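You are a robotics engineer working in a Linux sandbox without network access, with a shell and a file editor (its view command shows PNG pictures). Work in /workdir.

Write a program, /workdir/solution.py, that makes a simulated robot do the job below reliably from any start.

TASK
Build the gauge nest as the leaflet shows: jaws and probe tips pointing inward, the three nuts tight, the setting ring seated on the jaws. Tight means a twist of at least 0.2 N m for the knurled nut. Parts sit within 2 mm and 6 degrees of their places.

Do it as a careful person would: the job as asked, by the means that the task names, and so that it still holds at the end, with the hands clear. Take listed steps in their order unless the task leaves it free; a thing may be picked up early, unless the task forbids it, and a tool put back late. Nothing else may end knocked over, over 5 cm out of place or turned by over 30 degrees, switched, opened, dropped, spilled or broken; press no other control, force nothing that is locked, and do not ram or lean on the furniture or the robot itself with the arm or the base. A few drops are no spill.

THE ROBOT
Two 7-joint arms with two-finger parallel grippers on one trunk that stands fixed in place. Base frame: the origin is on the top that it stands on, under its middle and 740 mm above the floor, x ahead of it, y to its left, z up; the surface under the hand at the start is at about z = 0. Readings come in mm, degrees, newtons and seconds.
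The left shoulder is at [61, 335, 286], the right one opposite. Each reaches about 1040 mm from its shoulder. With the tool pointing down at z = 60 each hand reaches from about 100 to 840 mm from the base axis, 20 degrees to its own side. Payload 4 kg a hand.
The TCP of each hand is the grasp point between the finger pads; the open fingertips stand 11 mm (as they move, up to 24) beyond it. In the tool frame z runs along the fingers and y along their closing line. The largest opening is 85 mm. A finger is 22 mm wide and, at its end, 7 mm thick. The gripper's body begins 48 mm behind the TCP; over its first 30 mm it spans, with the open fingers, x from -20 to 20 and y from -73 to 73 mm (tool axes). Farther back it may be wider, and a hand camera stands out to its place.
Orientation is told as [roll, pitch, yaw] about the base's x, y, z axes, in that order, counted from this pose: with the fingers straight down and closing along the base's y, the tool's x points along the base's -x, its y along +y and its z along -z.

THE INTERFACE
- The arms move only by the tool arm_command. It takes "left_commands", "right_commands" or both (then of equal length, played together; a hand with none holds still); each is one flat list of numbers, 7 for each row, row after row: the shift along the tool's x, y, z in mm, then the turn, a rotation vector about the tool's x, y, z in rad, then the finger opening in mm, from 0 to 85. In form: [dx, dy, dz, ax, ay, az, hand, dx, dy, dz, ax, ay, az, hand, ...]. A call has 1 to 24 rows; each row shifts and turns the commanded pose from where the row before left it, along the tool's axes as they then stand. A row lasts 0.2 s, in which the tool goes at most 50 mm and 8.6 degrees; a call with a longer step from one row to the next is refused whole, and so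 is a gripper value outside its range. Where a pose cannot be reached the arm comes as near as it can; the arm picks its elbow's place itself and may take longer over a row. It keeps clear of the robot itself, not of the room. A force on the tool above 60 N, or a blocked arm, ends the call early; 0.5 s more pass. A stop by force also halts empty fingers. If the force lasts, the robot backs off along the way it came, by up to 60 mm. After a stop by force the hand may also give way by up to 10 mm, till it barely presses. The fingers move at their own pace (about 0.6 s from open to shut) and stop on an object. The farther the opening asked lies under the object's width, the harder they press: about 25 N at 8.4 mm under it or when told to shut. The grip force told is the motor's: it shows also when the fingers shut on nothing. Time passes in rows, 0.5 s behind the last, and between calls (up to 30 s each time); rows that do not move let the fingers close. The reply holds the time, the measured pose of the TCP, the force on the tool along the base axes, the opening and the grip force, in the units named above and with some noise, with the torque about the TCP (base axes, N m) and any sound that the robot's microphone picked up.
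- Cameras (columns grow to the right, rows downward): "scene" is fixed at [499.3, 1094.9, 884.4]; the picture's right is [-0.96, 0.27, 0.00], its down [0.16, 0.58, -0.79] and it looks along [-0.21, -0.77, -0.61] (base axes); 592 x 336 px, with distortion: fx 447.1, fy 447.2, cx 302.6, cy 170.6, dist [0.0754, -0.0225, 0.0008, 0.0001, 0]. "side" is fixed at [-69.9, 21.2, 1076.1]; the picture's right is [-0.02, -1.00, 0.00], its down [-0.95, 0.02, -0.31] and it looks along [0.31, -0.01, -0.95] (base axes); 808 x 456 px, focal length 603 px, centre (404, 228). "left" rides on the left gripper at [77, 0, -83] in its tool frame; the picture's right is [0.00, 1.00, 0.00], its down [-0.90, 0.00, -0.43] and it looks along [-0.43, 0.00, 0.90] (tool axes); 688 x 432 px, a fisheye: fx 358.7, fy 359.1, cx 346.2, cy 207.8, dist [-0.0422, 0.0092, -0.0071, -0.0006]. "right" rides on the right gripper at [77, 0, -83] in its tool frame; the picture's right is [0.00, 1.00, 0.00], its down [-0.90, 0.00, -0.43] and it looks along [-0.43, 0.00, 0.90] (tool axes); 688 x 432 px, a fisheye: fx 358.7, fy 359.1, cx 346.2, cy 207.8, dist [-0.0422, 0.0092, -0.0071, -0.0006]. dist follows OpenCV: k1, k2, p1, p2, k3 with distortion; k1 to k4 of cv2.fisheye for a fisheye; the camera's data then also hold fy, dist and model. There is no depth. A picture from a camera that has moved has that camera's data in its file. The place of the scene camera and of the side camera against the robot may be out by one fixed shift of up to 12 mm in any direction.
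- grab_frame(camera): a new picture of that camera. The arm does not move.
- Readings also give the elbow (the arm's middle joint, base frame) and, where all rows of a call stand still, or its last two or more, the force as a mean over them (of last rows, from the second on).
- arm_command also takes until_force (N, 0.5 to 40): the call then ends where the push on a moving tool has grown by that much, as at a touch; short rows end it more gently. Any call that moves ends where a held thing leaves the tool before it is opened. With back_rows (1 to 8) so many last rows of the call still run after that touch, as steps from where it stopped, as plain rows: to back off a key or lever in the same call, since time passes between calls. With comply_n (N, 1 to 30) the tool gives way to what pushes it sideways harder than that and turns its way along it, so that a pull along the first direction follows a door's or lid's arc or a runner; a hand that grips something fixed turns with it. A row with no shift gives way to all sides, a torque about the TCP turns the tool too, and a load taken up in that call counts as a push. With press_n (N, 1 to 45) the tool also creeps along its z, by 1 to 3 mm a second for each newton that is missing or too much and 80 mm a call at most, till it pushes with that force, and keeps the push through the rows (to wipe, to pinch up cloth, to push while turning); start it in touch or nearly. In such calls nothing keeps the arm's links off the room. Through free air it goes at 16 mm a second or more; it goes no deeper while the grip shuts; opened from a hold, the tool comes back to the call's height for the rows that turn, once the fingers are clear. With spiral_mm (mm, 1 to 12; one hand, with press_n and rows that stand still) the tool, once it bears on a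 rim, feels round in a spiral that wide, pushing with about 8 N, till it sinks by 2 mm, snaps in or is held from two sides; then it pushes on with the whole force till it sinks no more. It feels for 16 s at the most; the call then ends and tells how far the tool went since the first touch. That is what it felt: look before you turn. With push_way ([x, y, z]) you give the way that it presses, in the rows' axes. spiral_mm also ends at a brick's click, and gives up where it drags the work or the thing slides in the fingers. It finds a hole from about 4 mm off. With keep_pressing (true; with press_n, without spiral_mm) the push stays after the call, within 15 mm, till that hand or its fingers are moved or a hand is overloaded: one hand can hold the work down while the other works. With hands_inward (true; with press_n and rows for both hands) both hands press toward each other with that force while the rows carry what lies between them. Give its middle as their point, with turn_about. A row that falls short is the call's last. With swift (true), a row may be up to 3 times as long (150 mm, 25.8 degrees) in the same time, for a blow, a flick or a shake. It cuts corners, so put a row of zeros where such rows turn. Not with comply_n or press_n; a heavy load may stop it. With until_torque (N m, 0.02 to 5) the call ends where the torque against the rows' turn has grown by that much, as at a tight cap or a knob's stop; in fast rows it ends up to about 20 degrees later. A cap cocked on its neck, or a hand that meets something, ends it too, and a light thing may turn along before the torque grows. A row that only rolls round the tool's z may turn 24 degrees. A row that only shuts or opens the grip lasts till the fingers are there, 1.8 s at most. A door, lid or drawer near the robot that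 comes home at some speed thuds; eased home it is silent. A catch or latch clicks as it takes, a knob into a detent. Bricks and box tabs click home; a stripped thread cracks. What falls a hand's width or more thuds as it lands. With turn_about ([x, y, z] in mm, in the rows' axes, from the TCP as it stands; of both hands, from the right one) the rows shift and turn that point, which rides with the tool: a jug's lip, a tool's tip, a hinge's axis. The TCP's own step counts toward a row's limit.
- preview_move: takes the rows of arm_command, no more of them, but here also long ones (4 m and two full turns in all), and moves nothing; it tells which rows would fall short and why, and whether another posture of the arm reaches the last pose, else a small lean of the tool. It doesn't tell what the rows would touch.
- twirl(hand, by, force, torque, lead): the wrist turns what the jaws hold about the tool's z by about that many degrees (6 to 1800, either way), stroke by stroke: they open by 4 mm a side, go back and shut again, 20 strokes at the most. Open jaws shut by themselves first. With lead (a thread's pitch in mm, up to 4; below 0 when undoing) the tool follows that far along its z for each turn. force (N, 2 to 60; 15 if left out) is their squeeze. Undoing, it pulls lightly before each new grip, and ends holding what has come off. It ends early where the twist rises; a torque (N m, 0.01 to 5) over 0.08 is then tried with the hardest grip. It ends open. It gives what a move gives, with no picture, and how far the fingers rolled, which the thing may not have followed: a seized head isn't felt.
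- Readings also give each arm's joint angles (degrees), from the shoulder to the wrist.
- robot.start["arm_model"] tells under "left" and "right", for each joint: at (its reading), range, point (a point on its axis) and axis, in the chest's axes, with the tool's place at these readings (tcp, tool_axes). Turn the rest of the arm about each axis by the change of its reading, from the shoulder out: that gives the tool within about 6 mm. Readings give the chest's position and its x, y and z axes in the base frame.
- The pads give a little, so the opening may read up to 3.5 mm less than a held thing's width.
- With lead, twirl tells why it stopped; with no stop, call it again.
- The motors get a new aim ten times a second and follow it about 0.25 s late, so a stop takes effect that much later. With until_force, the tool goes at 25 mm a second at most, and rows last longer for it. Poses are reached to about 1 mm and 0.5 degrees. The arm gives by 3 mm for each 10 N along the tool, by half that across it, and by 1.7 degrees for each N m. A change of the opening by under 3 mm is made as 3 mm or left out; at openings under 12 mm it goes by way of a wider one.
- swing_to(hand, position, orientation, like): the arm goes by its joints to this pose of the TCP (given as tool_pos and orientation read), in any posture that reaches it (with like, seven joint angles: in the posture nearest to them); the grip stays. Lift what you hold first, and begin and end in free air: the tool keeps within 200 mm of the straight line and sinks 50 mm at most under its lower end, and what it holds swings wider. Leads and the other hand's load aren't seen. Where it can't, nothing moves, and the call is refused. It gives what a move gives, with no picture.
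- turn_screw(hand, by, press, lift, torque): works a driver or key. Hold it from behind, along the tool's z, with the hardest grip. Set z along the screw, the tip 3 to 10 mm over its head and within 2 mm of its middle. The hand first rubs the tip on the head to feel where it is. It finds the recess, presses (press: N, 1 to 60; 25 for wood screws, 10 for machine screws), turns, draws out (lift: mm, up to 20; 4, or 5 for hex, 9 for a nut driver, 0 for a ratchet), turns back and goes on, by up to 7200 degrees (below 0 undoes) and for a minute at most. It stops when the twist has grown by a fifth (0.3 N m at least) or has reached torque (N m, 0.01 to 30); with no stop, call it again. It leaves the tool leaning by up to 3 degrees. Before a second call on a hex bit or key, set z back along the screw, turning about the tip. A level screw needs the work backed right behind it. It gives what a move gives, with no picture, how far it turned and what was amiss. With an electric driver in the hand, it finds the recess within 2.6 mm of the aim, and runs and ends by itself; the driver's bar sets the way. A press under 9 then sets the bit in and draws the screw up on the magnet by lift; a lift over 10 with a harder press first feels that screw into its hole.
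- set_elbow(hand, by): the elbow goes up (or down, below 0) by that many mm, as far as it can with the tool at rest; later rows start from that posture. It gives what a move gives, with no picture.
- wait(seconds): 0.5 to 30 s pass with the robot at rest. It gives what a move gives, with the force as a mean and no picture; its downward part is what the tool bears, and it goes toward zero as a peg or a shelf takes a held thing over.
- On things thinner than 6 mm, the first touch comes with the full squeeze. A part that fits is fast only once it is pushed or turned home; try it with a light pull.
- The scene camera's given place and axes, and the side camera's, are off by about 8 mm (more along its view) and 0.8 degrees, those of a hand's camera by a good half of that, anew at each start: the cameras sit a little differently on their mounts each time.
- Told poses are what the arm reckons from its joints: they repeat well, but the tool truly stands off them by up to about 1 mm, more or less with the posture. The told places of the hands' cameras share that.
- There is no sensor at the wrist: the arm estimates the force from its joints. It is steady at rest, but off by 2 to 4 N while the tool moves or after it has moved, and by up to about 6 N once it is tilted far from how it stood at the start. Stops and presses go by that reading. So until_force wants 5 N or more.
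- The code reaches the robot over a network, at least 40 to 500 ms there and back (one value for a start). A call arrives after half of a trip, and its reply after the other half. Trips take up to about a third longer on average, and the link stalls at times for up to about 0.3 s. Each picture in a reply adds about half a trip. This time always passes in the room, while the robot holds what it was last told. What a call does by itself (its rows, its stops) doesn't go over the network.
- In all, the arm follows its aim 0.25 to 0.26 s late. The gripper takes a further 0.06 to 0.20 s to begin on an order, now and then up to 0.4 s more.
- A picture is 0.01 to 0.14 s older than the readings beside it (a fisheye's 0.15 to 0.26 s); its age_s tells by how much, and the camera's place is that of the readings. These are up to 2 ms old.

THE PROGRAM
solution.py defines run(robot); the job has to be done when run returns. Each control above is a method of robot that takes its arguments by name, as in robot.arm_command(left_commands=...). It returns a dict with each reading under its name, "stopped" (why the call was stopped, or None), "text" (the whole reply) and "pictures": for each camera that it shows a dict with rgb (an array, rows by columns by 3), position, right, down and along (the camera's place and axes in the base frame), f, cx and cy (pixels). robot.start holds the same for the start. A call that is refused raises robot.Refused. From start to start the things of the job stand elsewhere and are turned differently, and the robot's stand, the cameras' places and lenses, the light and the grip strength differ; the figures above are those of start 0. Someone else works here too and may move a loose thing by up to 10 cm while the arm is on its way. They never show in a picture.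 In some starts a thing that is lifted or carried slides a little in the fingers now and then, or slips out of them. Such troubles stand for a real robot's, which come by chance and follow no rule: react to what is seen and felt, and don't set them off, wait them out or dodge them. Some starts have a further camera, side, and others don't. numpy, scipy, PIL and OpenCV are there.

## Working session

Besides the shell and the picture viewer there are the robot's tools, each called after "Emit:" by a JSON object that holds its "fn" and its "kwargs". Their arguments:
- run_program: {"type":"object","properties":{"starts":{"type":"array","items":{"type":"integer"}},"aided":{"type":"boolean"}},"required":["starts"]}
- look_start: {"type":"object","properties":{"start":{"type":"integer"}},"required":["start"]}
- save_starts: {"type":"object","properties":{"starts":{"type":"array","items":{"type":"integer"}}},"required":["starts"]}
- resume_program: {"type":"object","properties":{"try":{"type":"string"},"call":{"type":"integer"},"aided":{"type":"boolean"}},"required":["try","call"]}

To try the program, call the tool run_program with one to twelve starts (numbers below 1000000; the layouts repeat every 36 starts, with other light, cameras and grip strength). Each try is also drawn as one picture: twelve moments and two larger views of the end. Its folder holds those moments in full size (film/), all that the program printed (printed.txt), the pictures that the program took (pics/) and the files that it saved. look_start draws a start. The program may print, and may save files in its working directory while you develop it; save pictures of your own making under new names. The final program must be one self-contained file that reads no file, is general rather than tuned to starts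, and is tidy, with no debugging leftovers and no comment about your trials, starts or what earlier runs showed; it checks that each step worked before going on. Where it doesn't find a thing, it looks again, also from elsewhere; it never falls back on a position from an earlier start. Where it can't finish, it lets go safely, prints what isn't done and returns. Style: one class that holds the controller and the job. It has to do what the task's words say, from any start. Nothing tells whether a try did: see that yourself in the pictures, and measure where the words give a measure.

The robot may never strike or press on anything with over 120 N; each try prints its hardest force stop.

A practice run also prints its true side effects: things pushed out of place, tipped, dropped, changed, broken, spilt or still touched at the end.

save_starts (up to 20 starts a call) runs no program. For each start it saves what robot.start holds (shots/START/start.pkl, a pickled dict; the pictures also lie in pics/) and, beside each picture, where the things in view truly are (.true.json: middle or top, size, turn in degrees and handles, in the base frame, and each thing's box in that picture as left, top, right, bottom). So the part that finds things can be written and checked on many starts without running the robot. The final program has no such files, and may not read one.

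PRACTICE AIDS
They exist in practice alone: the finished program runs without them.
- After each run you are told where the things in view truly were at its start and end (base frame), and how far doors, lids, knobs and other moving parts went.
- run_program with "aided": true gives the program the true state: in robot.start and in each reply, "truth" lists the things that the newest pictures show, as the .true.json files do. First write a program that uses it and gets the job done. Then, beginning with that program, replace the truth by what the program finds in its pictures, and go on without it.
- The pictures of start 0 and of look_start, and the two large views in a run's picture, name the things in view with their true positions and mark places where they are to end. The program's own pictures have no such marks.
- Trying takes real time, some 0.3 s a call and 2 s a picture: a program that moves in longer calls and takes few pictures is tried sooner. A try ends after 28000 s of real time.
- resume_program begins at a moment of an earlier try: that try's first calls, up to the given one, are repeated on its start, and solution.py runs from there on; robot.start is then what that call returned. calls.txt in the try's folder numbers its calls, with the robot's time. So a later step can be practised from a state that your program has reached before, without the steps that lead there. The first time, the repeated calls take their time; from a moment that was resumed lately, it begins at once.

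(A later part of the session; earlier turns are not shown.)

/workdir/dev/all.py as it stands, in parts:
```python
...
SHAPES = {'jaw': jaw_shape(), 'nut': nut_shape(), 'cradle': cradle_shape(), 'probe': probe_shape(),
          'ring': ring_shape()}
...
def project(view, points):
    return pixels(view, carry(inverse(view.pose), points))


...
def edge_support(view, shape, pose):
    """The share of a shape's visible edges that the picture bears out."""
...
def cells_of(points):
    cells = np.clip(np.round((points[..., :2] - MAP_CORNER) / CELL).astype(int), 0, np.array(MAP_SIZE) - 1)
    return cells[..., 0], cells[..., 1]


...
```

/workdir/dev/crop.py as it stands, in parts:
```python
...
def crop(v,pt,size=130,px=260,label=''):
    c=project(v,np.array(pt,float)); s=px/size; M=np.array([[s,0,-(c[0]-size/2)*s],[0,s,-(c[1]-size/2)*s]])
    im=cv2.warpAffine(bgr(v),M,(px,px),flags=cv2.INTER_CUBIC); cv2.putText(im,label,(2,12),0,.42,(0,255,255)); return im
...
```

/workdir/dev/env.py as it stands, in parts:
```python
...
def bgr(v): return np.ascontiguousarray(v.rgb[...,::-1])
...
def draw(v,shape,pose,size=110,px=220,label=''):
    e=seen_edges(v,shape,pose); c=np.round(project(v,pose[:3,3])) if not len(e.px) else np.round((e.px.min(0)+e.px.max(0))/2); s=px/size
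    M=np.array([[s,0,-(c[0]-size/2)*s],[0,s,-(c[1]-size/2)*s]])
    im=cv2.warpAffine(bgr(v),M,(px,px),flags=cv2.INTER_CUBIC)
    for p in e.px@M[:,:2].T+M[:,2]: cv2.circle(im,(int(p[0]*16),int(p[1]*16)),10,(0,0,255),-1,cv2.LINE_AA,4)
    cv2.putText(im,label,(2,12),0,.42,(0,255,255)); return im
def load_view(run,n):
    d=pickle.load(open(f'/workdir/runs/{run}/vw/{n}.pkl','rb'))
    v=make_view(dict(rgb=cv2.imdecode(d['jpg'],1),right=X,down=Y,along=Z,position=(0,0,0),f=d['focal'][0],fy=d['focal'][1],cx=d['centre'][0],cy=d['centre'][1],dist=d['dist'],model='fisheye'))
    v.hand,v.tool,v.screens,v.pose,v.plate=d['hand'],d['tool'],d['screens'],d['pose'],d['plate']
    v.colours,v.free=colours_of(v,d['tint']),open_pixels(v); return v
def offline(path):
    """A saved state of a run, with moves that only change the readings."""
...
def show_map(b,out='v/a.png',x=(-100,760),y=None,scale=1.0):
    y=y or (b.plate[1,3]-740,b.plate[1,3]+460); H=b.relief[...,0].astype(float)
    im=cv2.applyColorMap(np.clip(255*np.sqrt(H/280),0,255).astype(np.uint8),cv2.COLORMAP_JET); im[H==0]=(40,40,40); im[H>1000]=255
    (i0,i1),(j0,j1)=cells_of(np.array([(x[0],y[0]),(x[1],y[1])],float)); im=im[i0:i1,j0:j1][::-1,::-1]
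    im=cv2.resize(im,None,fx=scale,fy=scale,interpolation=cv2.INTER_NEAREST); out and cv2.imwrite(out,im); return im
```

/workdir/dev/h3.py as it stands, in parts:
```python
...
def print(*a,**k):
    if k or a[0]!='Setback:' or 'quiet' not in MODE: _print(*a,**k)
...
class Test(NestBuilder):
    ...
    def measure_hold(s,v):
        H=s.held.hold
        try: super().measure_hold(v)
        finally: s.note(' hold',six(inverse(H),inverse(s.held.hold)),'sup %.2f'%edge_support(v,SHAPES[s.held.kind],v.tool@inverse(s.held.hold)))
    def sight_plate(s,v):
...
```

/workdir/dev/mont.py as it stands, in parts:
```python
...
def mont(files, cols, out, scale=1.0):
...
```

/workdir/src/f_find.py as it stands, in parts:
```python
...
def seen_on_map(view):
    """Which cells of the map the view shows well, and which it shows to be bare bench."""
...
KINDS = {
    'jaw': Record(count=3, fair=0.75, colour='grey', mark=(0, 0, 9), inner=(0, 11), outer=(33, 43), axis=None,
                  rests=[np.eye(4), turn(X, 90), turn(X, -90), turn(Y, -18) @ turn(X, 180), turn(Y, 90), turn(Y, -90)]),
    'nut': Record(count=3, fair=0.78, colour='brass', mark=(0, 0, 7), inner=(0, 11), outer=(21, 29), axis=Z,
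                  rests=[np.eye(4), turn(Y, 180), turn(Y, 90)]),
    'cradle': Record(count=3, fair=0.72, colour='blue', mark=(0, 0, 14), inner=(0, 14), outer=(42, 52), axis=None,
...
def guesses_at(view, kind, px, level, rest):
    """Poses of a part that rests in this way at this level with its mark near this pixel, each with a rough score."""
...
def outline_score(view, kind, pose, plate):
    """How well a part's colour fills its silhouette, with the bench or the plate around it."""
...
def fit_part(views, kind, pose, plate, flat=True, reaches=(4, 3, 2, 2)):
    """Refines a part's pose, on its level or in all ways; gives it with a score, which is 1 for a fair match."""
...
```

```bash
cd /workdir && sed -n 92,122p src/i_job.py; cat dev/env.py dev/crop.py dev/why.py dev/ev.sh dev/lg.sh; ls runs | tail -12
```

```text
                    places.append(Record(pose=pose, goal=goal, joints=found.joints, cost=found.cost))
            yield from sorted(places, key=lambda place: place.cost)[:2]

    def is_handy(self, part, was):
        """Whether a part, once moved from where it was, could be fitted, or else be turned toward upright."""
        kind, turns, relief, tried = part.kind, turns_from_upright(part.pose), self.relief_without(was), set()
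        grasps = moving_grasps(kind, part.pose, relief) if turns else fitting_grasps(kind, part.pose, relief)
        for grasp, hand in itertools.product(grasps, HANDS):
            if turns_from_upright(grasp.rest) < max(turns, 1) and (hand, grasp.rank) not in tried:
                if self.pick_plan(hand, part, grasp):
                    tried.add((hand, grasp.rank))
                    if (any(self.free_places(hand, was, grasp)) if turns
                            else self.seat_plan(hand, kind, grasp.hold, self.free_seats(kind))):
                        return True
        return False

    def staging(self, hand, part, grasp):
        """A free place for a part in this grasp, if possible a handy one; or None."""
        first = None
        for place in itertools.islice(self.free_places(hand, part, grasp), 24):
            place.handy = self.is_handy(new_part(part.kind, place.pose), part)
            if (place.handy or first is None) and (not self.held or self.route(place.joints)):
                if place.handy:
                    return place
                first = place
        return first

    def drag_plan(self, part):
        """A way to press on top of a part that cannot be grasped and draw it into the open, or None."""
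        relief, plans = self.relief_without(part), []
        for way, touch in itertools.product(drag_ways(part.kind, part.pose, relief), touches(part.kind, part.pose, relief)):
import sys,glob,pickle,json,time,os
_src=''.join(open(f).read() for f in sorted(glob.glob('/workdir/src/*.py'))); open('/workdir/dev/all.py','w').write(_src); exec(compile(_src,'/workdir/dev/all.py','exec'))
exec(open('/workdir/dev/base.py').read())
sys.path.insert(0,'/workdir/dev')
from mont import mont
from cam import start,truth
LAY=json.load(open('/workdir/dev/layouts.json'))
def tool_of(r,h):
    T=shift(*r[h+'_tool_pos']); T[:3,:3]=Rotation.from_euler('xyz',r[h+'_orientation'],degrees=True).as_matrix(); return T@DOWN
def bgr(v): return np.ascontiguousarray(v.rgb[...,::-1])
def load_survey(path):
    D=pickle.load(open(glob.glob(f'/workdir/runs/{path}/survey.pkl')[0],'rb')); V=[]
    for d in D['views']:
        v=make_view(dict(rgb=d['rgb'],right=X,down=Y,along=Z,position=(0,0,0),f=d['focal'][0],fy=d['focal'][1],cx=d['centre'][0],cy=d['centre'][1],dist=d['dist'],model='fisheye'))
        v.hand,v.tool,v.screens=d['hand'],d['tool'],d['screens']; v.pose=v.tool@D['mount'][v.hand]
        v.colours,v.free=colours_of(v,D['tint'][v.hand]),open_pixels(v); V.append(v)
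    D['views']=V; return Record(**D)
def true_parts(i): return [Record(kind=NAMES[t['name']],pose=true_pose(t),seat=None) for t in LAY[str(i%36)]['things'] if t['name'] in NAMES]
def draw(v,shape,pose,size=110,px=220,label=''):
    e=seen_edges(v,shape,pose); c=np.round(project(v,pose[:3,3])) if not len(e.px) else np.round((e.px.min(0)+e.px.max(0))/2); s=px/size
    M=np.array([[s,0,-(c[0]-size/2)*s],[0,s,-(c[1]-size/2)*s]])
    im=cv2.warpAffine(bgr(v),M,(px,px),flags=cv2.INTER_CUBIC)
    for p in e.px@M[:,:2].T+M[:,2]: cv2.circle(im,(int(p[0]*16),int(p[1]*16)),10,(0,0,255),-1,cv2.LINE_AA,4)
    cv2.putText(im,label,(2,12),0,.42,(0,255,255)); return im
def load_view(run,n):
    d=pickle.load(open(f'/workdir/runs/{run}/vw/{n}.pkl','rb'))
    v=make_view(dict(rgb=cv2.imdecode(d['jpg'],1),right=X,down=Y,along=Z,position=(0,0,0),f=d['focal'][0],fy=d['focal'][1],cx=d['centre'][0],cy=d['centre'][1],dist=d['dist'],model='fisheye'))
    v.hand,v.tool,v.screens,v.pose,v.plate=d['hand'],d['tool'],d['screens'],d['pose'],d['plate']
    v.colours,v.free=colours_of(v,d['tint']),open_pixels(v); return v
def offline(path):
    """A saved state of a run, with moves that only change the readings."""
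    g=dict(globals()); g['__name__']='x'; src=open('/workdir/dev/plan.py').read(); exec(src[src.index('class Fake'):src.index('def why')],g)
    class Off(g['Fake']):
        update_relief=NestBuilder.update_relief
    import zlib
    b=Off.__new__(Off); vars(b).update(pickle.loads(zlib.decompress(open('/workdir/runs/'+path,'rb').read())))
    b.reading,b.views,b.phantoms,b.ev,b.dq={**b.last,'stopped':None},[],[],[],0
    for p in b.parts: p.views=[]
    b.refused={h:[] for h in HANDS}; b.misses=getattr(b,'misses',[]); b.robot=Record(Refused=KeyError)
    b.update_relief(); return b
def show_map(b,out='v/a.png',x=(-100,760),y=None,scale=1.0):
    y=y or (b.plate[1,3]-740,b.plate[1,3]+460); H=b.relief[...,0].astype(float)
    im=cv2.applyColorMap(np.clip(255*np.sqrt(H/280),0,255).astype(np.uint8),cv2.COLORMAP_JET); im[H==0]=(40,40,40); im[H>1000]=255
    (i0,i1),(j0,j1)=cells_of(np.array([(x[0],y[0]),(x[1],y[1])],float)); im=im[i0:i1,j0:j1][::-1,::-1]
    im=cv2.resize(im,None,fx=scale,fy=scale,interpolation=cv2.INTER_NEAREST); out and cv2.imwrite(out,im); return im
exec(open('/workdir/dev/env.py').read())
def crop(v,pt,size=130,px=260,label=''):
    c=project(v,np.array(pt,float)); s=px/size; M=np.array([[s,0,-(c[0]-size/2)*s],[0,s,-(c[1]-size/2)*s]])
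    im=cv2.warpAffine(bgr(v),M,(px,px),flags=cv2.INTER_CUBIC); cv2.putText(im,label,(2,12),0,.42,(0,255,255)); return im
def best_views(run,pt,after,k=2):
    ns=sorted(int(f[:-4]) for f in os.listdir(f'/workdir/runs/{run}/vw')); o=[]
    for n in [n for n in ns if n>after]:
        d=pickle.load(open(f'/workdir/runs/{run}/vw/{n}.pkl','rb')); q=carry(inverse(d['pose']),np.array(pt,float))
        if q[2]>0 and np.hypot(q[0],q[1])<0.6*q[2] and not hidden(np.array([pt],float),d['pose'][:3,3],d['screens'])[0]: o.append((np.linalg.norm(q),n))
    return [n for _,n in sorted(o)[:k]]
if __name__=='__main__':
    ims=[]
    for run,pt,after in (('023_start44',(180,-443,7),300),('023_start46',(342,172,23),150),('023_start48',(385,-436,13),200),('023_start51',(606,-50,12),400)):
        ns=best_views(run,pt,after); print(run,ns)
        ims+=[crop(load_view(run,n),pt,size=170,label=f'{run[-2:]} {n}') for n in ns]
    mont(ims,4,'v/a.png')
__name__='x'; exec(open('/workdir/dev/crop.py').read())
def why(b,p):
    R=b.relief_without(p); G=moving_grasps(p.kind,p.pose,R); G0=moving_grasps(p.kind,p.pose,0*R)
    o=f'{p.kind} {p.pose[:3,3].round()} {p.pose[2,:3].round(2)} fit {len(fitting_grasps(p.kind,p.pose,R))} mv {len(G)}/{len(G0)}'
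    for h in HANDS:
        ik=[postures(b.arms[h],g.pose@g.hold)[0] for g in G]
        best=max([b.clearance(h,q,False).max() for q in ik if len(q)],default=-99)
        o+=f' | {h[0]}: ik {sum(len(q)>0 for q in ik)} gap {best:.0f} pick {sum(bool(b.pick_plan(h,p,g)) for g in G)}'
    return o
def last_state(run): return run+'/st/%d.pz'%max(int(f[:-3]) for f in os.listdir(f'/workdir/runs/{run}/st'))
#!/bin/bash
# events only
for r in "$@"; do echo "== $r"; bash /workdir/dev/lg.sh $r '  run \|sits\| plate \| hold \|touch\| lifted\|lower True\| park \|calibrate\|STOCK\|nip True\|held thing\|refine.*\] 0\.[0-5]' | sed 's/^\[\([0-9]*\) [0-9]*s\]/\1/; s/SETBACK/!/; s/refine/rf/; s/release/rel/; s/PICK/P/' | awk '{k=$0; sub(/^[0-9]* /,"",k); if(k==p){n++}else{if(n)printf " x%d",n+1; n=0; printf "\n%s",$0}; p=k} END{print ""}' ; done
#!/bin/bash
# usage: lg.sh run_dir [extra grep -v pattern]
grep -v -e ' inspect ' -e '^ *File' -e '^  *~' -e '^    [a-z]' -e 'TEXT None \[("[a-z]* joints allow' -e 'TEXT.*the force on the tool changed' ${2:+-e "$2"} /workdir/runs/$1/log.txt | sed 's/stopped in row \([0-9]*\) ([a-z]* hand): /stop@\1 /; s/\(\.\) /  /g; s/  */ /g; s/\[ /[/g; s/ \]/]/g; s/; the commanded.*//; s/ F \[.*stop@.*//; s/-0 /0 /g' | cut -c1-${W:-150}
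026_start51
027_start44
028_start52
028_start53
029_start54
029_start55
029_start56
029_start57
029_start58
029_start59
029_start60
029_start61
```

```bash
cd /workdir && cat src/c_vision.py
```

```text
# ---------------------------------------------------------------- pictures

def make_view(picture):
    """A picture with its camera; pose takes camera axes (right, down, along) to the base frame."""
    u, _, vt = np.linalg.svd(np.array([picture['right'], picture['down'], picture['along']], float).T)
    pose = shift(*picture['position'])
    pose[:3, :3] = u @ vt
    light = 255 * (np.asarray(picture['rgb'], np.float32) / 255) ** 1.4
    return Record(image=cv2.GaussianBlur(light, (0, 0), 0.7), clipped=light.max(2) > 218, pose=pose,
                  focal=np.array([picture['f'], picture.get('fy', picture['f'])]),
                  centre=np.array([picture['cx'], picture['cy']]),
                  dist=np.array(picture.get('dist', [0.0] * 5)), fisheye=picture.get('model') == 'fisheye', screens=[])


def lens_gain(view, t):
    k, t2 = view.dist, t * t
    return 1 + t2 * (k[0] + t2 * (k[1] + (t2 * (k[2] + t2 * k[3]) if view.fisheye else 0)))


def pixels(view, q):
    """Pixels of points given in the camera's axes; what the lens cannot see lands far outside."""
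    r = np.maximum(np.hypot(q[..., 0], q[..., 1]), 1e-9)
    angle = np.arctan2(r, q[..., 2])
    t = angle if view.fisheye else np.tan(np.minimum(angle, 1.0))
    radius = np.where(angle < (1.2 if view.fisheye else 0.85), t * lens_gain(view, t), 9.0)
    return q[..., :2] * (radius / r)[..., None] * view.focal + view.centre


def project(view, points):
    return pixels(view, carry(inverse(view.pose), points))


def on_level(view, px, z):
    """Where the rays of these pixels meet the level z."""
    m = (np.asarray(px, float) - view.centre) / view.focal
    t = radius = np.maximum(np.linalg.norm(m, axis=-1), 1e-9)
    for _ in range(6):
        t = radius / lens_gain(view, np.minimum(t, 1.3))
    angle = t if view.fisheye else np.arctan(t)
    ray = np.concatenate([m * (np.sin(angle) / radius)[..., None], np.cos(angle)[..., None]], -1)
    ray = ray @ view.pose[:3, :3].T
    return view.pose[:3, 3] + ray * ((z - view.pose[2, 3]) / np.minimum(ray[..., 2], -1e-3))[..., None]


def in_picture(view, px, margin=4):
    height, width = view.image.shape[:2]
    inside = (px >= margin).all(-1) & (px[..., 0] < width - margin) & (px[..., 1] < height - margin)
    if view.fisheye:
        inside &= np.linalg.norm((px - view.centre) / view.focal, axis=-1) < 0.93
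    return inside


def sample(image, px):
    flat = np.asarray(px, np.float32).reshape(-1, 2)
    padded = np.pad(flat, ((0, -len(flat) % 512 + 512), (0, 0))).reshape(-1, 512, 2)
    values = cv2.remap(image, padded, None, cv2.INTER_LINEAR, borderMode=cv2.BORDER_REPLICATE)
    return values.reshape(-1, *image.shape[2:])[:len(flat)].reshape(px.shape[:-1] + image.shape[2:])


def hidden(points, eye, solids):
    """Which points a convex solid hides from the eye."""
    out = np.zeros(len(points), bool)
    for solid in solids:
        depth = points @ solid[:, :3].T + solid[:, 3]
        slope = (eye @ solid[:, :3].T + solid[:, 3]) - depth
        cross = -depth / np.where(np.abs(slope) < 1e-9, 1e-9, slope)
        enter = np.where(slope < 0, cross, 0.0).max(1)
        leave = np.where(slope >= 0, cross, 1.0).min(1)
        out |= np.maximum(enter, 0.0) < np.minimum(leave, 1.0)
    return out


def moved_solids(pose, solids):
    back = inverse(pose)
    return [solid @ back for solid in solids]


def contour(shape, eye):
    """Points and directions on the shape's edges and on the flanks of its round rods, seen from eye."""
    points, tangents = [shape.points], [shape.tangents]
    for start, axis, radius, stations in shape.rods:
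        across = eye - start - axis * ((eye - start) @ axis)
        lean = min(radius / max(np.linalg.norm(across), 1e-6), 1.0)
        across = unit(across)
        for side in (-1, 1):
            flank = radius * (lean * across + side * np.sqrt(1 - lean ** 2) * np.cross(axis, across))
            points.append(start + flank + stations[:, None] * axis)
            tangents.append(np.tile(axis, (len(stations), 1)))
    return np.vstack(points), np.vstack(tangents)


def seen_edges(view, shape, pose):
    """The visible contour of a shape at a pose: indices, points, pixels and pixel normals."""
    to_camera = inverse(view.pose) @ pose
    eye = inverse(to_camera)[:3, 3]
    points, tangents = contour(shape, eye)
    q = carry(to_camera, points)
    px = pixels(view, q)
    along = pixels(view, q + 0.1 * tangents @ to_camera[:3, :3].T) - px
    scale = 0.1 * view.focal[0] / np.linalg.norm(q, axis=1)
    index = np.flatnonzero(in_picture(view, px) & (np.linalg.norm(along, axis=1) > 0.25 * scale))
    own = np.count_nonzero(~hidden(points, eye, shape.solids))
    index = index[~hidden(points[index], eye, shape.solids)]
    index = index[~hidden(carry(pose, points[index]), view.pose[:3, 3], view.screens)]
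    return Record(index=index, points=points[index], px=px[index], share=len(index) / max(own, 1),
                  normals=unit(along[index])[:, ::-1] * [1, -1])


def match_edges(view, px, normals, reach):
    """For each pixel: how far along its normal the best image edge lies, and how strong that is."""
    steps = np.arange(-reach - 1.0, reach + 1.01, 0.5)
    sideways = normals[:, ::-1] * [1, -1]
    line = px[:, None] + steps[None, :, None] * normals[:, None]
    profile = sum(sample(view.image, line + k * sideways[:, None]) for k in (-1.2, 0, 1.2)) / 3
    slope = np.linalg.norm(profile[:, 2:] - profile[:, :-2], axis=2)
    slope *= 80 / (12 + profile.mean((1, 2)))[:, None]
    before, here, after = slope[:, :-2], slope[:, 1:-1], slope[:, 2:]
    steps = steps[2:-2]
    worth = np.sqrt(here) * np.exp(-0.5 * (steps / (0.7 * reach)) ** 2) * (here >= before) * (here >= after)
    rows, best = np.arange(len(px)), worth.argmax(1)
    a, b, c = before[rows, best], here[rows, best], after[rows, best]
    offset = steps[best] + 0.25 * np.clip((a - c) / np.minimum(a - 2 * b + c, -1e-6), -1, 1)
    return offset, np.where(worth[rows, best] > 0, b, 0.0)


def edge_support(view, shape, pose):
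    """The share of a shape's visible edges that the picture bears out."""
    edges = seen_edges(view, shape, pose)
    if len(edges.px) < 12:
        return 0.0
    offset, strength = match_edges(view, edges.px, edges.normals, 2)
    return float(np.mean(ramp(strength, 2, 10) * (np.abs(offset) < 1.2)))


def fit_edges(scene, spread, reaches=(6, 4, 3, 2, 2)):
    """Fits parameters so that model edges fall on image edges.

    scene(x) lists (view, shape, pose); x starts at zero, and spread says how far it is expected to go.
    Gives x, and the share of the visible model edges that the pictures bear out.
    """
    x, weak = np.zeros(len(spread)), 1.0 / np.square(spread)
    support = 0.0
    for reach in reaches:
        sights = scene(x)
        edges = [seen_edges(*sight) for sight in sights]
        if sum(len(e.px) for e in edges) < 12:
            return x, 0.0

        def drift(sights_now):
            out = []
            for (view, shape, pose), e in zip(sights_now, edges):
                to_camera = inverse(view.pose) @ pose
                points = contour(shape, inverse(to_camera)[:3, 3])[0][e.index]
                out.append(((pixels(view, carry(to_camera, points)) - e.px) * e.normals).sum(1))
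            return np.concatenate(out)

        matches = [match_edges(sight[0], e.px, e.normals, reach) for sight, e in zip(sights, edges) if len(e.px)]
        offset, strength = (np.concatenate(part) for part in zip(*matches))
        jacobian = np.column_stack([drift(scene(x + 1e-3 * d)) / 1e-3 for d in np.eye(len(x))])
        trust = ramp(strength, 2, 10)
        step = np.zeros(len(x))
        for width in (0.6, 0.4, 0.3, 0.25):
            weight = trust / (1 + ((offset - jacobian @ step) / (width * reach)) ** 2) ** 2
            normal = jacobian.T @ (jacobian * weight[:, None]) + np.diag(weak)
            step = np.linalg.solve(normal, jacobian.T @ (weight * offset) - weak * x)
        x = x + step
        support = float(np.mean(trust * (np.abs(offset - jacobian @ step) < 1.0)))
    return x, support
```

```bash
cd /workdir && ls runs/029_start58 runs/029_start58/pics | head -30; cat runs/029_start58/printed.txt | tail -20; W=130 bash dev/ev.sh 029_start58 | head -60
```

```text
runs/029_start58:
calls.txt
film
film.png
log.txt
pics
printed.txt
solution.py
st
vw

runs/029_start58/pics:
000_left.json
000_left.png
000_right.json
000_right.png
000_scene.json
000_scene.png
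000_side.json
000_side.png
009_right.json
009_right.png
013_right.json
013_right.png
017_right.json
017_right.png
021_right.json
021_right.png
025_right.json
025_right.png
Not done: 1 x fit a jaw; 3 x fit a nut; 3 x fit a cradle; 3 x fit a probe; 1 x fit a ring; 3 x tighten a nut
== 029_start58

22 P right jaw [266 347 0.] tilt 0 w 22 cost 75 seat 2
27 rf jaw [0.8 -0.2 0 0 0 -0.2] 1.04
37 rel [313 167 12.] 2
41 P left jaw [363 364 0.] tilt 0 w 22 cost 166 seat 0
57 rf jaw [0 0.7 0 0 0 0.4] 1.11
63 ! TOSSED jaw [354 315 103.]
69 rf jaw [-0.6 0 0.4 0 -0.1 0] 0.62 [0 -1 0 10.85]
69 rf jaw [1.3 -0.1 0.4 0 0 -0] 0.63 [0.31 0 -0.95 20.84]
69 rf jaw [8 10 12.8 -20.1 -118.4 117.9] 0.72 [0.31 0 -0.95 32.84]
72 rf jaw [-0.4 0 0.1 0 -0.2 0] 0.9 [0 -1 0 10.85]
72 rf jaw [13.2 -10.8 9.8 -12.6 121 121] 0.62 [0 0 1 12.]
72 rf jaw [10.2 2.5 -0.2 -2.4 -10.3 4.2] 0.65 [0.98 -0.07 -0.18 46.66]
78 P left jaw [479 365 0.] tilt 0 w 22 cost 54 seat 0
82 rf jaw [1.3 -0.1 0 0 0 0.1] 1.04
89 ! TOSSED jaw [366 243 110.]
95 rf jaw [-14 -10.4 20.8 92.1 -136.3 14.6] 0.63 [0.31 0 -0.95 32.84]
95 rf jaw [-13.6 21.8 0.3 111.3 111.3 -28.3] 0.75 [0 1 0 22.85]
95 rf jaw [4.9 -13.9 -6.3 24.7 0.1 0.5] 0.84 [-0.01 -0.91 0.42 24.73]
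95 rf jaw [-21 10.8 15.1 86 139.8 13.6] 1.0 [0 0 1 12.]
95 rf jaw [3.5 0.4 -2.7 101.1 42.7 -73.5] 0.61 [1 0 0 36.45]
101 P left jaw [347 261 12.] tilt 0 w 22 cost 77 seat 0
105 rf jaw [0.4 -0.4 0 0 0 -1.1] 1.09 [0 0 1 12.]
115 rel [389 211 12.] 0
119 P left jaw [228 373 11.] tilt 27 w 49 cost 359 MOVE
123 ! a jaw is no longer where it was seen
129 rf jaw [-0.9 0 -0.8 0 0 -0] 0.8 [0 -1 0 10.85]
129 P left jaw [228 372 11.] tilt 27 w 49 cost 383 MOVE
133 rf jaw [1.5 0 -0.6 0 -1 0] 0.68 [0 -1 0 10.85]
141 rel [320 20 11.] None
143 P left jaw [320 20 11.] tilt 27 w 49 cost 102 MOVE
148 ! a jaw is no longer where it was seen
154 rf jaw [-0.8 0 13.6 -180 0 1.2] 0.74 [0 -1 0 10.85]
154 rf jaw [1.6 -1.1 -3.6 -2.3 1.2 9.7] 0.64 [-0.17 -0.98 -0.04 23.91]
157 rf jaw [-0.3 0 -0.3 0 0.5 -0] 0.76 [0 -1 0 10.85]
157 rf jaw [0.3 0 0.3 0 -0.4 0] 0.75 [0 -1 0 10.85]
160 rf jaw [-1.5 0 0.3 0 2.3 -0] 0.63 [0 -1 0 10.85]
160 rf jaw [-10.7 -6.3 -7.3 52.4 64.7 -38.1] 0.64 [1 0 0 24.45]
160 rf jaw [3.6 0 -1.2 0 -8.3 0] 0.76 [0 -1 0 10.85]
160 rf jaw [1 -10 -0.2 -82.3 -9.4 -36.7] 0.67 [0.31 0 -0.95 20.84]
160 rf jaw [10.5 8.7 13.9 87.6 -7.1 21] 0.7 [0 -1 0 22.85]
160 rf jaw [-1.9 -1.2 -0.1 20.9 3.3 -5.2] 0.66 [0.08 -0.93 0.36 12.01]
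163 rf jaw [16.5 10.9 11.1 12.3 121.2 -121.2] 0.96 [0 0 1 12.]
163 ! no way to grasp a jaw
166 rf jaw [-0.1 0.2 0 0 0 -1.2] 1.05 [0 0 1 12.]
166 ! no way to grasp a jaw
169 rf jaw [-0.8 -0.3 0 0 0 1.5] 1.07 [0 0 1 12.]
169 ! no way to grasp a jaw
172 rf jaw [0.2 -0.5 0 0 0 0] 0.95 [0 0 1 12.]
172 ! no way to grasp a jaw
172 P left jaw [312 166 12.] tilt 45 w 22 cost 164 MOVE
176 rf jaw [0.8 0.6 0 0 0 -0.4] 0.89 [0 0 1 12.]
176 ! a jaw lies otherwise than it seemed from afar
179 rf jaw [-0.5 -0.1 0 0 0 -0.1] 1.16 [0 0 1 12.]
179 ! no way to grasp a jaw
182 rf jaw [-0.8 -0.4 0 0 0 0.3] 1.03 [0 0 1 12.]
182 ! no way to grasp a jaw
182 P left jaw [312 166 12.] tilt 45 w 22 cost 293 MOVE
186 rf jaw [1.1 0.6 0 0 0 0.2] 0.85 [0 0 1 12.]
```

```bash
cd /workdir && cat > dev/q.py <<'EOF'
__name__='x'; exec(open('/workdir/dev/crop.py').read())
run='029_start58'; ims=[]
print(sorted(int(f[:-4]) for f in os.listdir(f'/workdir/runs/{run}/vw')))
for n,pt in ((69,(228,372,11)),(72,(228,372,11)),(123,(228,372,11)),(133,(228,372,11)),(148,(330,27,11)),(151,(330,27,11)),(154,(330,27,11)),(157,(330,27,11))):
    try: v=load_view(run,n)
    except Exception as e: print(n,e); continue
    ims.append(crop(v,pt,size=130,label=str(n)))
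mont(ims,4,'v/a.png')
EOF
python3 dev/q.py
```

```text
[7, 10, 13, 16, 19, 22, 27, 35, 41, 47, 50, 53, 57, 66, 69, 72, 75, 78, 82, 92, 95, 98, 101, 105, 113, 119, 123, 126, 129, 133, 148, 151, 154, 157, 160, 163, 166, 169, 172, 176, 179, 182, 186, 189, 193, 196, 199, 202, 206, 209]
```

View /workdir/v/a.png

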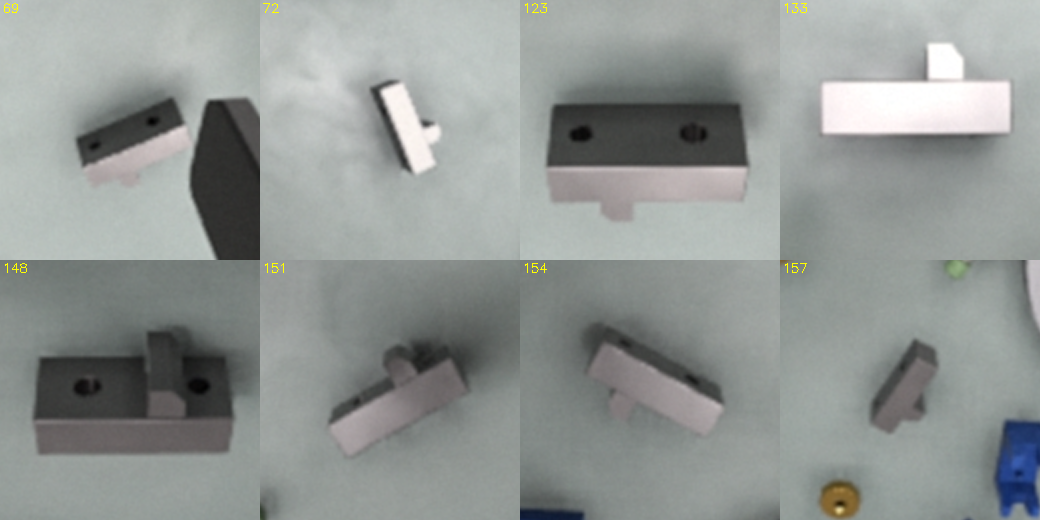

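```bash
cd /workdir && cat > dev/q.py <<'EOF'
__name__='x'; exec(open('/workdir/dev/crop.py').read())
run='029_start58'; ims=[]
for n,pt in ((69,(228,372,11)),(123,(228,372,11)),(133,(228,372,11)),(148,(330,27,11)),(151,(330,27,11)),(157,(330,27,11))):
    v=load_view(run,n)
    px=project(v,np.array(pt,float))
    fits=[fit_part([v],'jaw',pose,v.plate) for rest in KINDS['jaw'].rests[1:3] for s,pose in guesses_at(v,'jaw',px,0,rest)[:3]]
    pose,sc=max(fits,key=lambda f:edge_support(v,SHAPES['jaw'],f[0]))
    print(n,round(sc,2),'sup %.2f'%edge_support(v,SHAPES['jaw'],pose),'outl %.2f'%outline_score(v,'jaw',pose,v.plate),pose[:3,3].round(),pose[2,:3])
    ims.append(draw(v,SHAPES['jaw'],pose,size=130,px=260,label=str(n)))
    w=Record(**vars(v)); w.rgb=(255*np.dstack([v.colours['grey'],v.colours['bench'],v.clipped])).astype(np.uint8); ims.append(crop(w,pose[:3,3],size=130))
mont(ims,4,'v/a.png')
EOF
python3 dev/q.py
```

```text
69 0.38 sup 0.79 outl 0.38 [228. 373.  11.] [ 0. -1.  0.]
123 0.28 sup 0.92 outl 0.23 [227. 373.  11.] [ 0. -1.  0.]
133 0.66 sup 0.75 outl 1.00 [230. 373.  11.] [ 0. -1.  0.]
148 0.57 sup 0.92 outl 0.47 [320.  20.  11.] [ 0. -1.  0.]
151 0.51 sup 0.60 outl 1.00 [320.  21.  11.] [ 0. -1.  0.]
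157 0.77 sup 0.71 outl 0.82 [320.  21.  11.] [ 0. -1.  0.]
```

View /workdir/v/a.png

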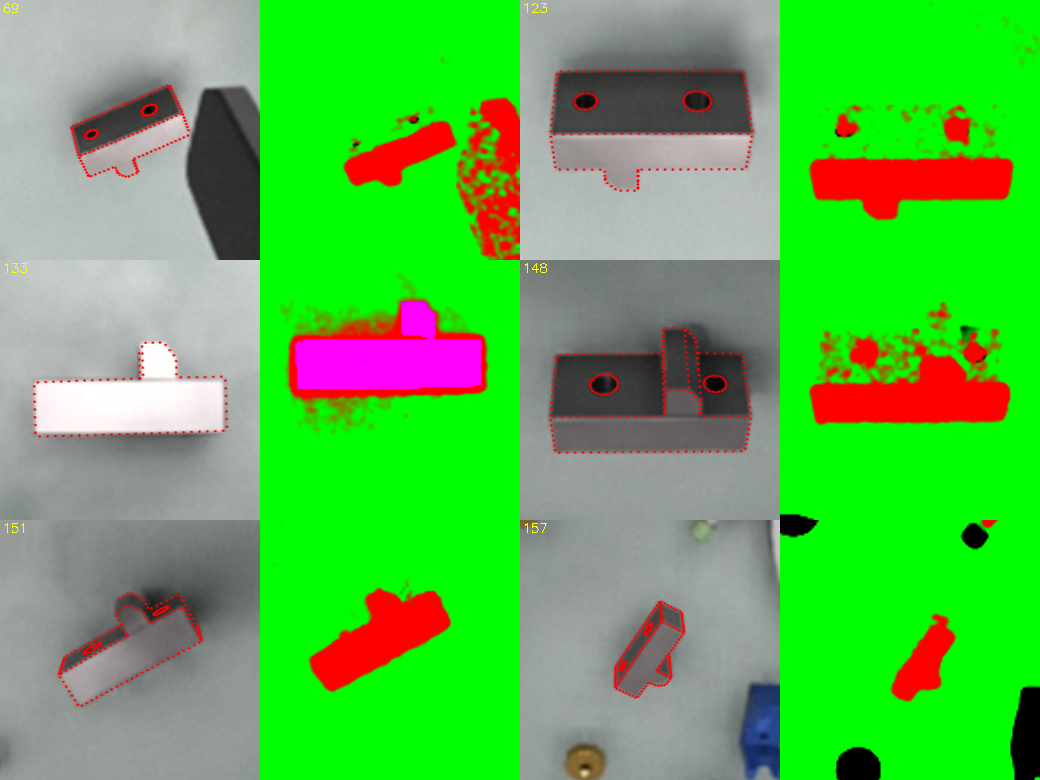

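```bash
cd /workdir && W=120 bash dev/ev.sh 029_start57 | grep -v ' rf ' | head -70; W=120 bash dev/ev.sh 029_start61 | grep -n -i 'TEXT\|stop\|!' | head -30
```

```text
== 029_start57

25 P right jaw [195 323 0.] tilt 0 w 22 cost 88 seat 2
35 ! TOSSED jaw [245 283 101.]
42 P right jaw [261 267 23.] tilt 27 w 49 cost 90 MOVE
54 rel [140 200 0.] None
56 P right jaw [140 200 0.] tilt 0 w 22 cost 91 seat 2
68 ! TOSSED jaw [190 202 100.]
75 P left jaw [472 394 0.] tilt 0 w 22 cost 157 seat 2
101 rel [312 167 13.] 2
105 P left jaw [399 343 0.] tilt 0 w 22 cost 54 seat 0
119 rel [390 211 12.] 0
123 P left jaw [221 199 24.] tilt 16 w 22 cost 340 MOVE
127 ! a jaw is no longer where it was seen
139 P left jaw [208 513 22.] tilt 29 w 49 cost 104 MOVE
143 ! a jaw is no longer where it was seen
152 P left jaw [236 498 23.] tilt 21 w 49 cost 385 MOVE
156 ! a jaw is no longer where it was seen
165 P left jaw [238 499 24.] tilt 0 w 22 cost 362 MOVE
169 ! a jaw is no longer where it was seen
184 ! a jaw is no longer where it was seen
196 P left jaw [290 494 29.] tilt 38 w 49 cost 99 MOVE
200 ! a jaw is no longer where it was seen
209 P left jaw [288 498 24.] tilt 0 w 22 cost 359 MOVE
213 ! a jaw is no longer where it was seen
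225 DRAG left jaw [291 499 11.] [0 -70 0.] [0 0 -1.] -259
230 dragged [297.5 438.1 28.3] F [0 -1 2.] Mz -0.17 w 0.0 err [-0.
250 P left jaw [316 521 14.] tilt 11 w 49 cost 345 MOVE
254 ! a jaw is no longer where it was seen
263 P left jaw [316 541 11.] tilt 0 w 49 cost 340 MOVE
271 ! the fingers did not close on a jaw
273 END ['1 x fit a jaw', '3 x fit a nut', '3 x fit a cradle', '3 x fit a probe', '1 x fit a ring', '3 x tighten
5:41 ! TOSSED jaw [257 -611 99.]
12:63 TEXT stopped (right hand): the force on the tool passed its limit at 69 N ( [('stops so far', '1, the hardest 
13:63 ! the right arm did not get to its place: stopped (right hand): the force on the tool passed its limit a
15:64 TEXT [('stops so far', '1, the hardest at 69 N')]
16:65 TEXT stopped (right hand): the force on the tool passed its limit at 77 N ( [('stops so far', '2, the hardest 
17:65 ! the right arm did not get to its place: stopped (right hand): the force on the tool passed its limit a
19:66 TEXT [('stops so far', '2, the hardest at 77 N')]
20:67 TEXT stopped (right hand): the force on the tool passed its limit at 62 N ( [('stops so far', '3, the hardest 
21:67 ! the right arm did not get to its place: stopped (right hand): the force on the tool passed its limit a
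23:68 TEXT [('stops so far', '3, the hardest at 77 N')] x3
25:72 TEXT [('stops so far', '3, the hardest at 77 N')] x3
26:75 ! a jaw slipped out of the fingers
27:76 TEXT [('stops so far', '3, the hardest at 77 N')] x4
30:82 TEXT [('stops so far', '3, the hardest at 77 N')] x3
32:86 TEXT [('stops so far', '3, the hardest at 77 N')] x8
34:96 TEXT [('stops so far', '3, the hardest at 77 N')] x3
36:100 TEXT [('stops so far', '3, the hardest at 77 N')] x3
37:102 ! the right arm did not get to its place: None
39:103 TEXT [('stops so far', '3, the hardest at 77 N')]
41:105 TEXT [('stops so far', '3, the hardest at 77 N')] x2
42:106 ! the right arm did not get to its place: None
44:107 TEXT [('stops so far', '3, the hardest at 77 N')] x2
45:108 ! the right arm did not get to its place: None
47:109 TEXT [('stops so far', '3, the hardest at 77 N')] x3
48:112 TEXT stop@3 the force on the tool passed its limit [('stops so far', '4, the hardest at 77 N')]
49:114 TEXT [('stops so far', '4, the hardest at 77 N')]
51:115 TEXT [('stops so far', '4, the hardest at 77 N')] x6
53:123 TEXT [('stops so far', '4, the hardest at 77 N')] x5
55:130 TEXT [('stops so far', '4, the hardest at 77 N')] x3
57:134 TEXT [('stops so far', '4, the hardest at 77 N')] x6
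```

```bash
cd /workdir && grep -n '' runs/029_start61/log.txt | sed -n '/TOSSED jaw \[ 257/,/\[76 /p' | cut -c1-260 | grep -v 'refine' | head -40; sed -n '58,68p' runs/029_start61/calls.txt | cut -c1-300
```

```text
15:[41 120s] SETBACK TOSSED jaw [ 257. -611.   99.]
16:[44 124s] inspect right [ 257. -611.    0.] 270 -> [ 258. -607.  174.]
17:[47 133s] inspect right [ 257. -611.    0.] 270 -> [ 260. -614.  174.]
18:[47 133s]  sits jaw 0.13
19:[47 133s]  sits jaw 0.13
20:[47 133s]  sits jaw 0.1
30:[47 133s] PICK right jaw [ 205. -588.   33.] tilt 8 w 22 cost 341 MOVE
32:[55 176s]  lifted F [ 1. -1. -1.] Mz 0.03 w 22.1 err [-0.   0.4 -0.5] 
33:[58 192s]  release [ 180. -680.   24.] None
34:[60 195s] PICK right jaw [ 556. -406.    0.] tilt 0 w 22 cost 101 seat 0
35:[63 208s]    TEXT stopped (right hand): the force on the tool passed its limit at 69 N ( [('stops so far', '1, the hardest at 69 N')]
36:[63 208s] SETBACK the right arm did not get to its place: stopped (right hand): the force on the tool passed its limit at 69 N (the readings are from after the stop); the commanded pose is now the measured one
37:[63 208s] PICK right jaw [ 296. -377.    0.] tilt 0 w 22 cost 88 seat 1
38:[64 209s]    TEXT  [('stops so far', '1, the hardest at 69 N')]
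39:[65 212s]    TEXT stopped (right hand): the force on the tool passed its limit at 77 N ( [('stops so far', '2, the hardest at 77 N')]
40:[65 212s] SETBACK the right arm did not get to its place: stopped (right hand): the force on the tool passed its limit at 77 N (the readings are from after the stop); the commanded pose is now the measured one
41:[65 212s] PICK right jaw [ 556. -406.    0.] tilt 0 w 22 cost 94 seat 0
42:[66 213s]    TEXT  [('stops so far', '2, the hardest at 77 N')]
43:[67 218s]    TEXT stopped (right hand): the force on the tool passed its limit at 62 N ( [('stops so far', '3, the hardest at 77 N')]
44:[67 218s] SETBACK the right arm did not get to its place: stopped (right hand): the force on the tool passed its limit at 62 N (the readings are from after the stop); the commanded pose is now the measured one
45:[67 218s] PICK right jaw [ 296. -377.    0.] tilt 0 w 22 cost 87 seat 0
46:[68 219s]    TEXT  [('stops so far', '3, the hardest at 77 N')]
47:[69 226s]    TEXT  [('stops so far', '3, the hardest at 77 N')]
48:[70 227s]    TEXT  [('stops so far', '3, the hardest at 77 N')]
50:[72 230s]    TEXT  [('stops so far', '3, the hardest at 77 N')]
51:[73 233s]    TEXT  [('stops so far', '3, the hardest at 77 N')]
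52:[74 234s]    TEXT  [('stops so far', '3, the hardest at 77 N')]
53:[75 236s]    TEXT stopped in row 4 (right hand): the held thing left the tool; the comma [('stops so far', '3, the hardest at 77 N')]
54:[75 236s] SETBACK a jaw slipped out of the fingers
55:[76 238s]    TEXT  [('stops so far', '3, the hardest at 77 N')]
58 192.3 s arm_command
59 193.6 s arm_command
60 195.3 s arm_command
61 196.7 s arm_command
62 205.3 s swing_to
63 207.7 s swing_to
64 209.2 s arm_command
65 211.5 s swing_to
66 212.8 s arm_command
67 217.8 s swing_to
68 219.2 s arm_command
```

View /workdir/runs/029_start61/film.png

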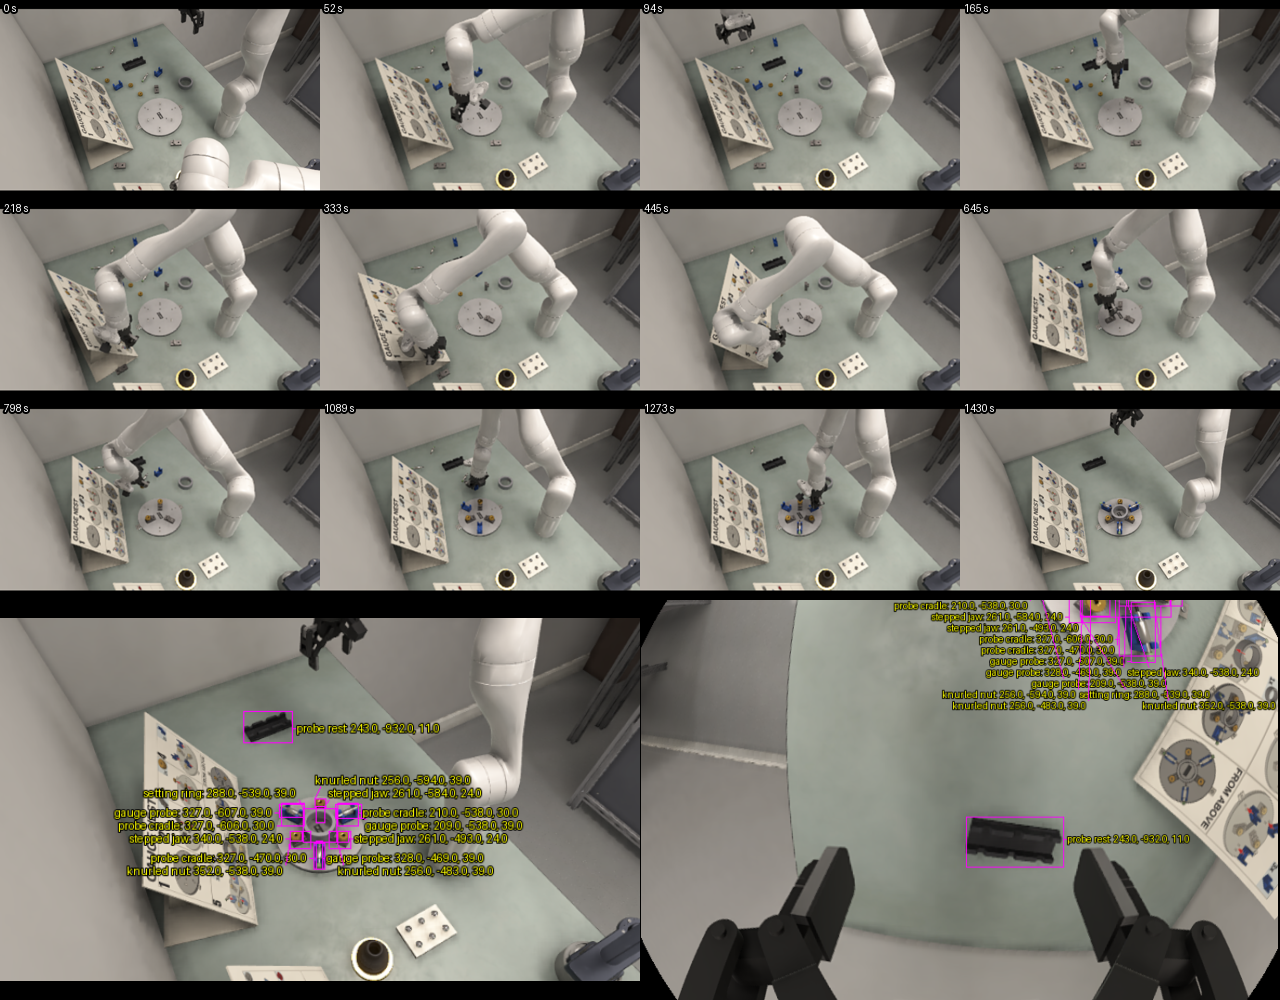

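```bash
cd /workdir && ls runs/029_start61/st | sort -n | head -12 | tr '\n' ' '; cat > dev/q.py <<'EOF'
__name__='x'; exec(open('/workdir/dev/crop.py').read())
ims=[]
for n in (sorted(int(f[:-3]) for f in os.listdir('runs/029_start61/st'))[1],60):
    b=offline(f'029_start61/st/{n}.pz'); ims.append(show_map(b,None,scale=1.0))
cv2.imwrite('v/a.png',np.hstack(ims))
EOF
python3 dev/q.py; head -16 runs/029_start61/log.txt | cut -c1-400
```

```text
0.pz 31.pz 41.pz 47.pz 60.pz 63.pz 65.pz 67.pz 75.pz 81.pz 99.pz 102.pz [4 21s] park left [350. 330. 320.] [ -91.    -7.5  -79.9  104.7   -7.8   76.9 -167. ]
[8 29s] inspect right [ 300. -160.    0.] 430 -> [ 325. -202.  329.]
[11 35s] inspect right [ 286. -538.    0.] 350 -> [ 389. -619.  229.]
[14 45s] inspect right [ 286. -538.    0.] 260 -> [ 285. -537.  166.]
[17 53s] inspect right [ 286. -538.    0.] 350 -> [ 387. -458.  229.]
[17 53s] calibrate right True [-1.7  1.5 -0.6 -0.3  0.  -0.4] [ 288.04 -538.26    0.  ] -0.01
[20 72s] inspect right [ 340. -840.    0.] 430 -> [ 341. -705.  303.]
[23 78s] inspect right [  280. -1000.     0.] 430 -> [ 281. -865.  302.]
[27 88s] inspect right [ 640. -500.    0.] 430 -> [ 574. -382.  302.]
[31 99s] inspect right [   60. -1100.     0.] 430 -> [ 128. -984.  302.]
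[31 99s] STOCK c(157,-793)1.17 c(393,-814)1.24 c(156,-1091)1.20 j(296,-377)1.11 j(556,-406)1.21 j(221,-697)1.21 n(312,-710)1.21 n(330,-790)1.25 n(428,-884)1.22 p(306,-1106)1.08 p(235,-804)1.70 p(437,-1006)0.86 r(65,-654)1.45 (array([ -102., -1200.]), array([700., 442.]))
[31 99s] PICK right jaw [ 221. -697.    0.] tilt 0 w 22 cost 76 seat 0
[35 108s]  refine jaw [ 0.5  0.1  0.   0.   0.  -0.2] 1.15
[39 116s]  lifted F [ 0. -0. -1.] Mz -0.11 w 22.1 err [-0.3  0.8 -0.3] 
[41 120s] SETBACK TOSSED jaw [ 257. -611.   99.]
[44 124s] inspect right [ 257. -611.    0.] 270 -> [ 258. -607.  174.]
```

View /workdir/v/a.png

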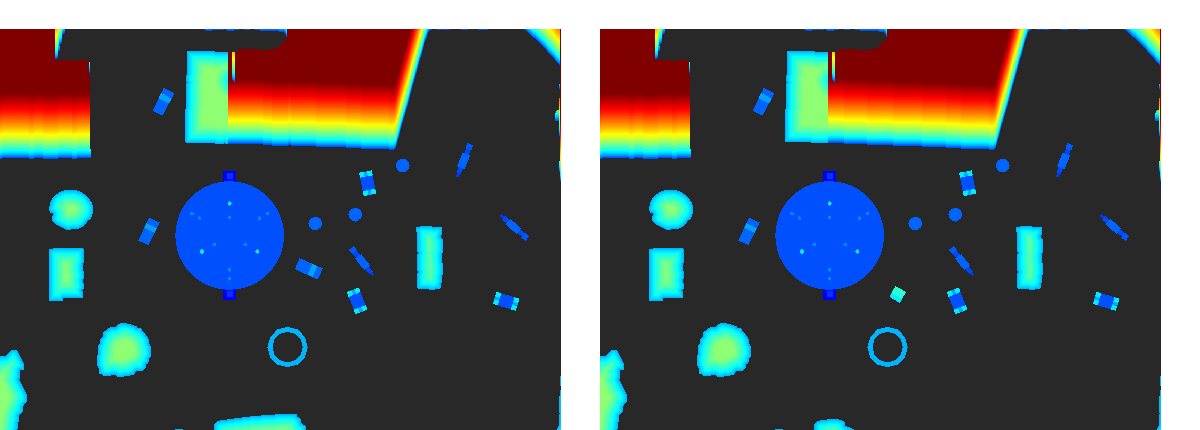

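```bash
cd /workdir && cat > dev/q.py <<'EOF'
__name__='x'; exec(open('/workdir/dev/crop.py').read())
ims=[]
for n in (8,11,14,17,20,27):
    v=load_view('029_start61',n); s,b=seen_on_map(v)
    i=cells_of(np.array([[620.,-546]])); print(n,b[i[0][0]-12:i[0][0]+12,i[1][0]-6:i[1][0]+6].sum())
v=load_view('029_start61',27)
bench=cv2.morphologyEx(v.colours['bench'], cv2.MORPH_OPEN, np.ones((5, 5)))
im=bgr(v); im2=im.copy(); im2[bench>0.5]=(0,160,0)
cv2.imwrite('v/a.png',np.hstack([im,im2]))
EOF
python3 dev/q.py
```

```text
8 0
11 0
14 0
17 0
20 0
27 0
```

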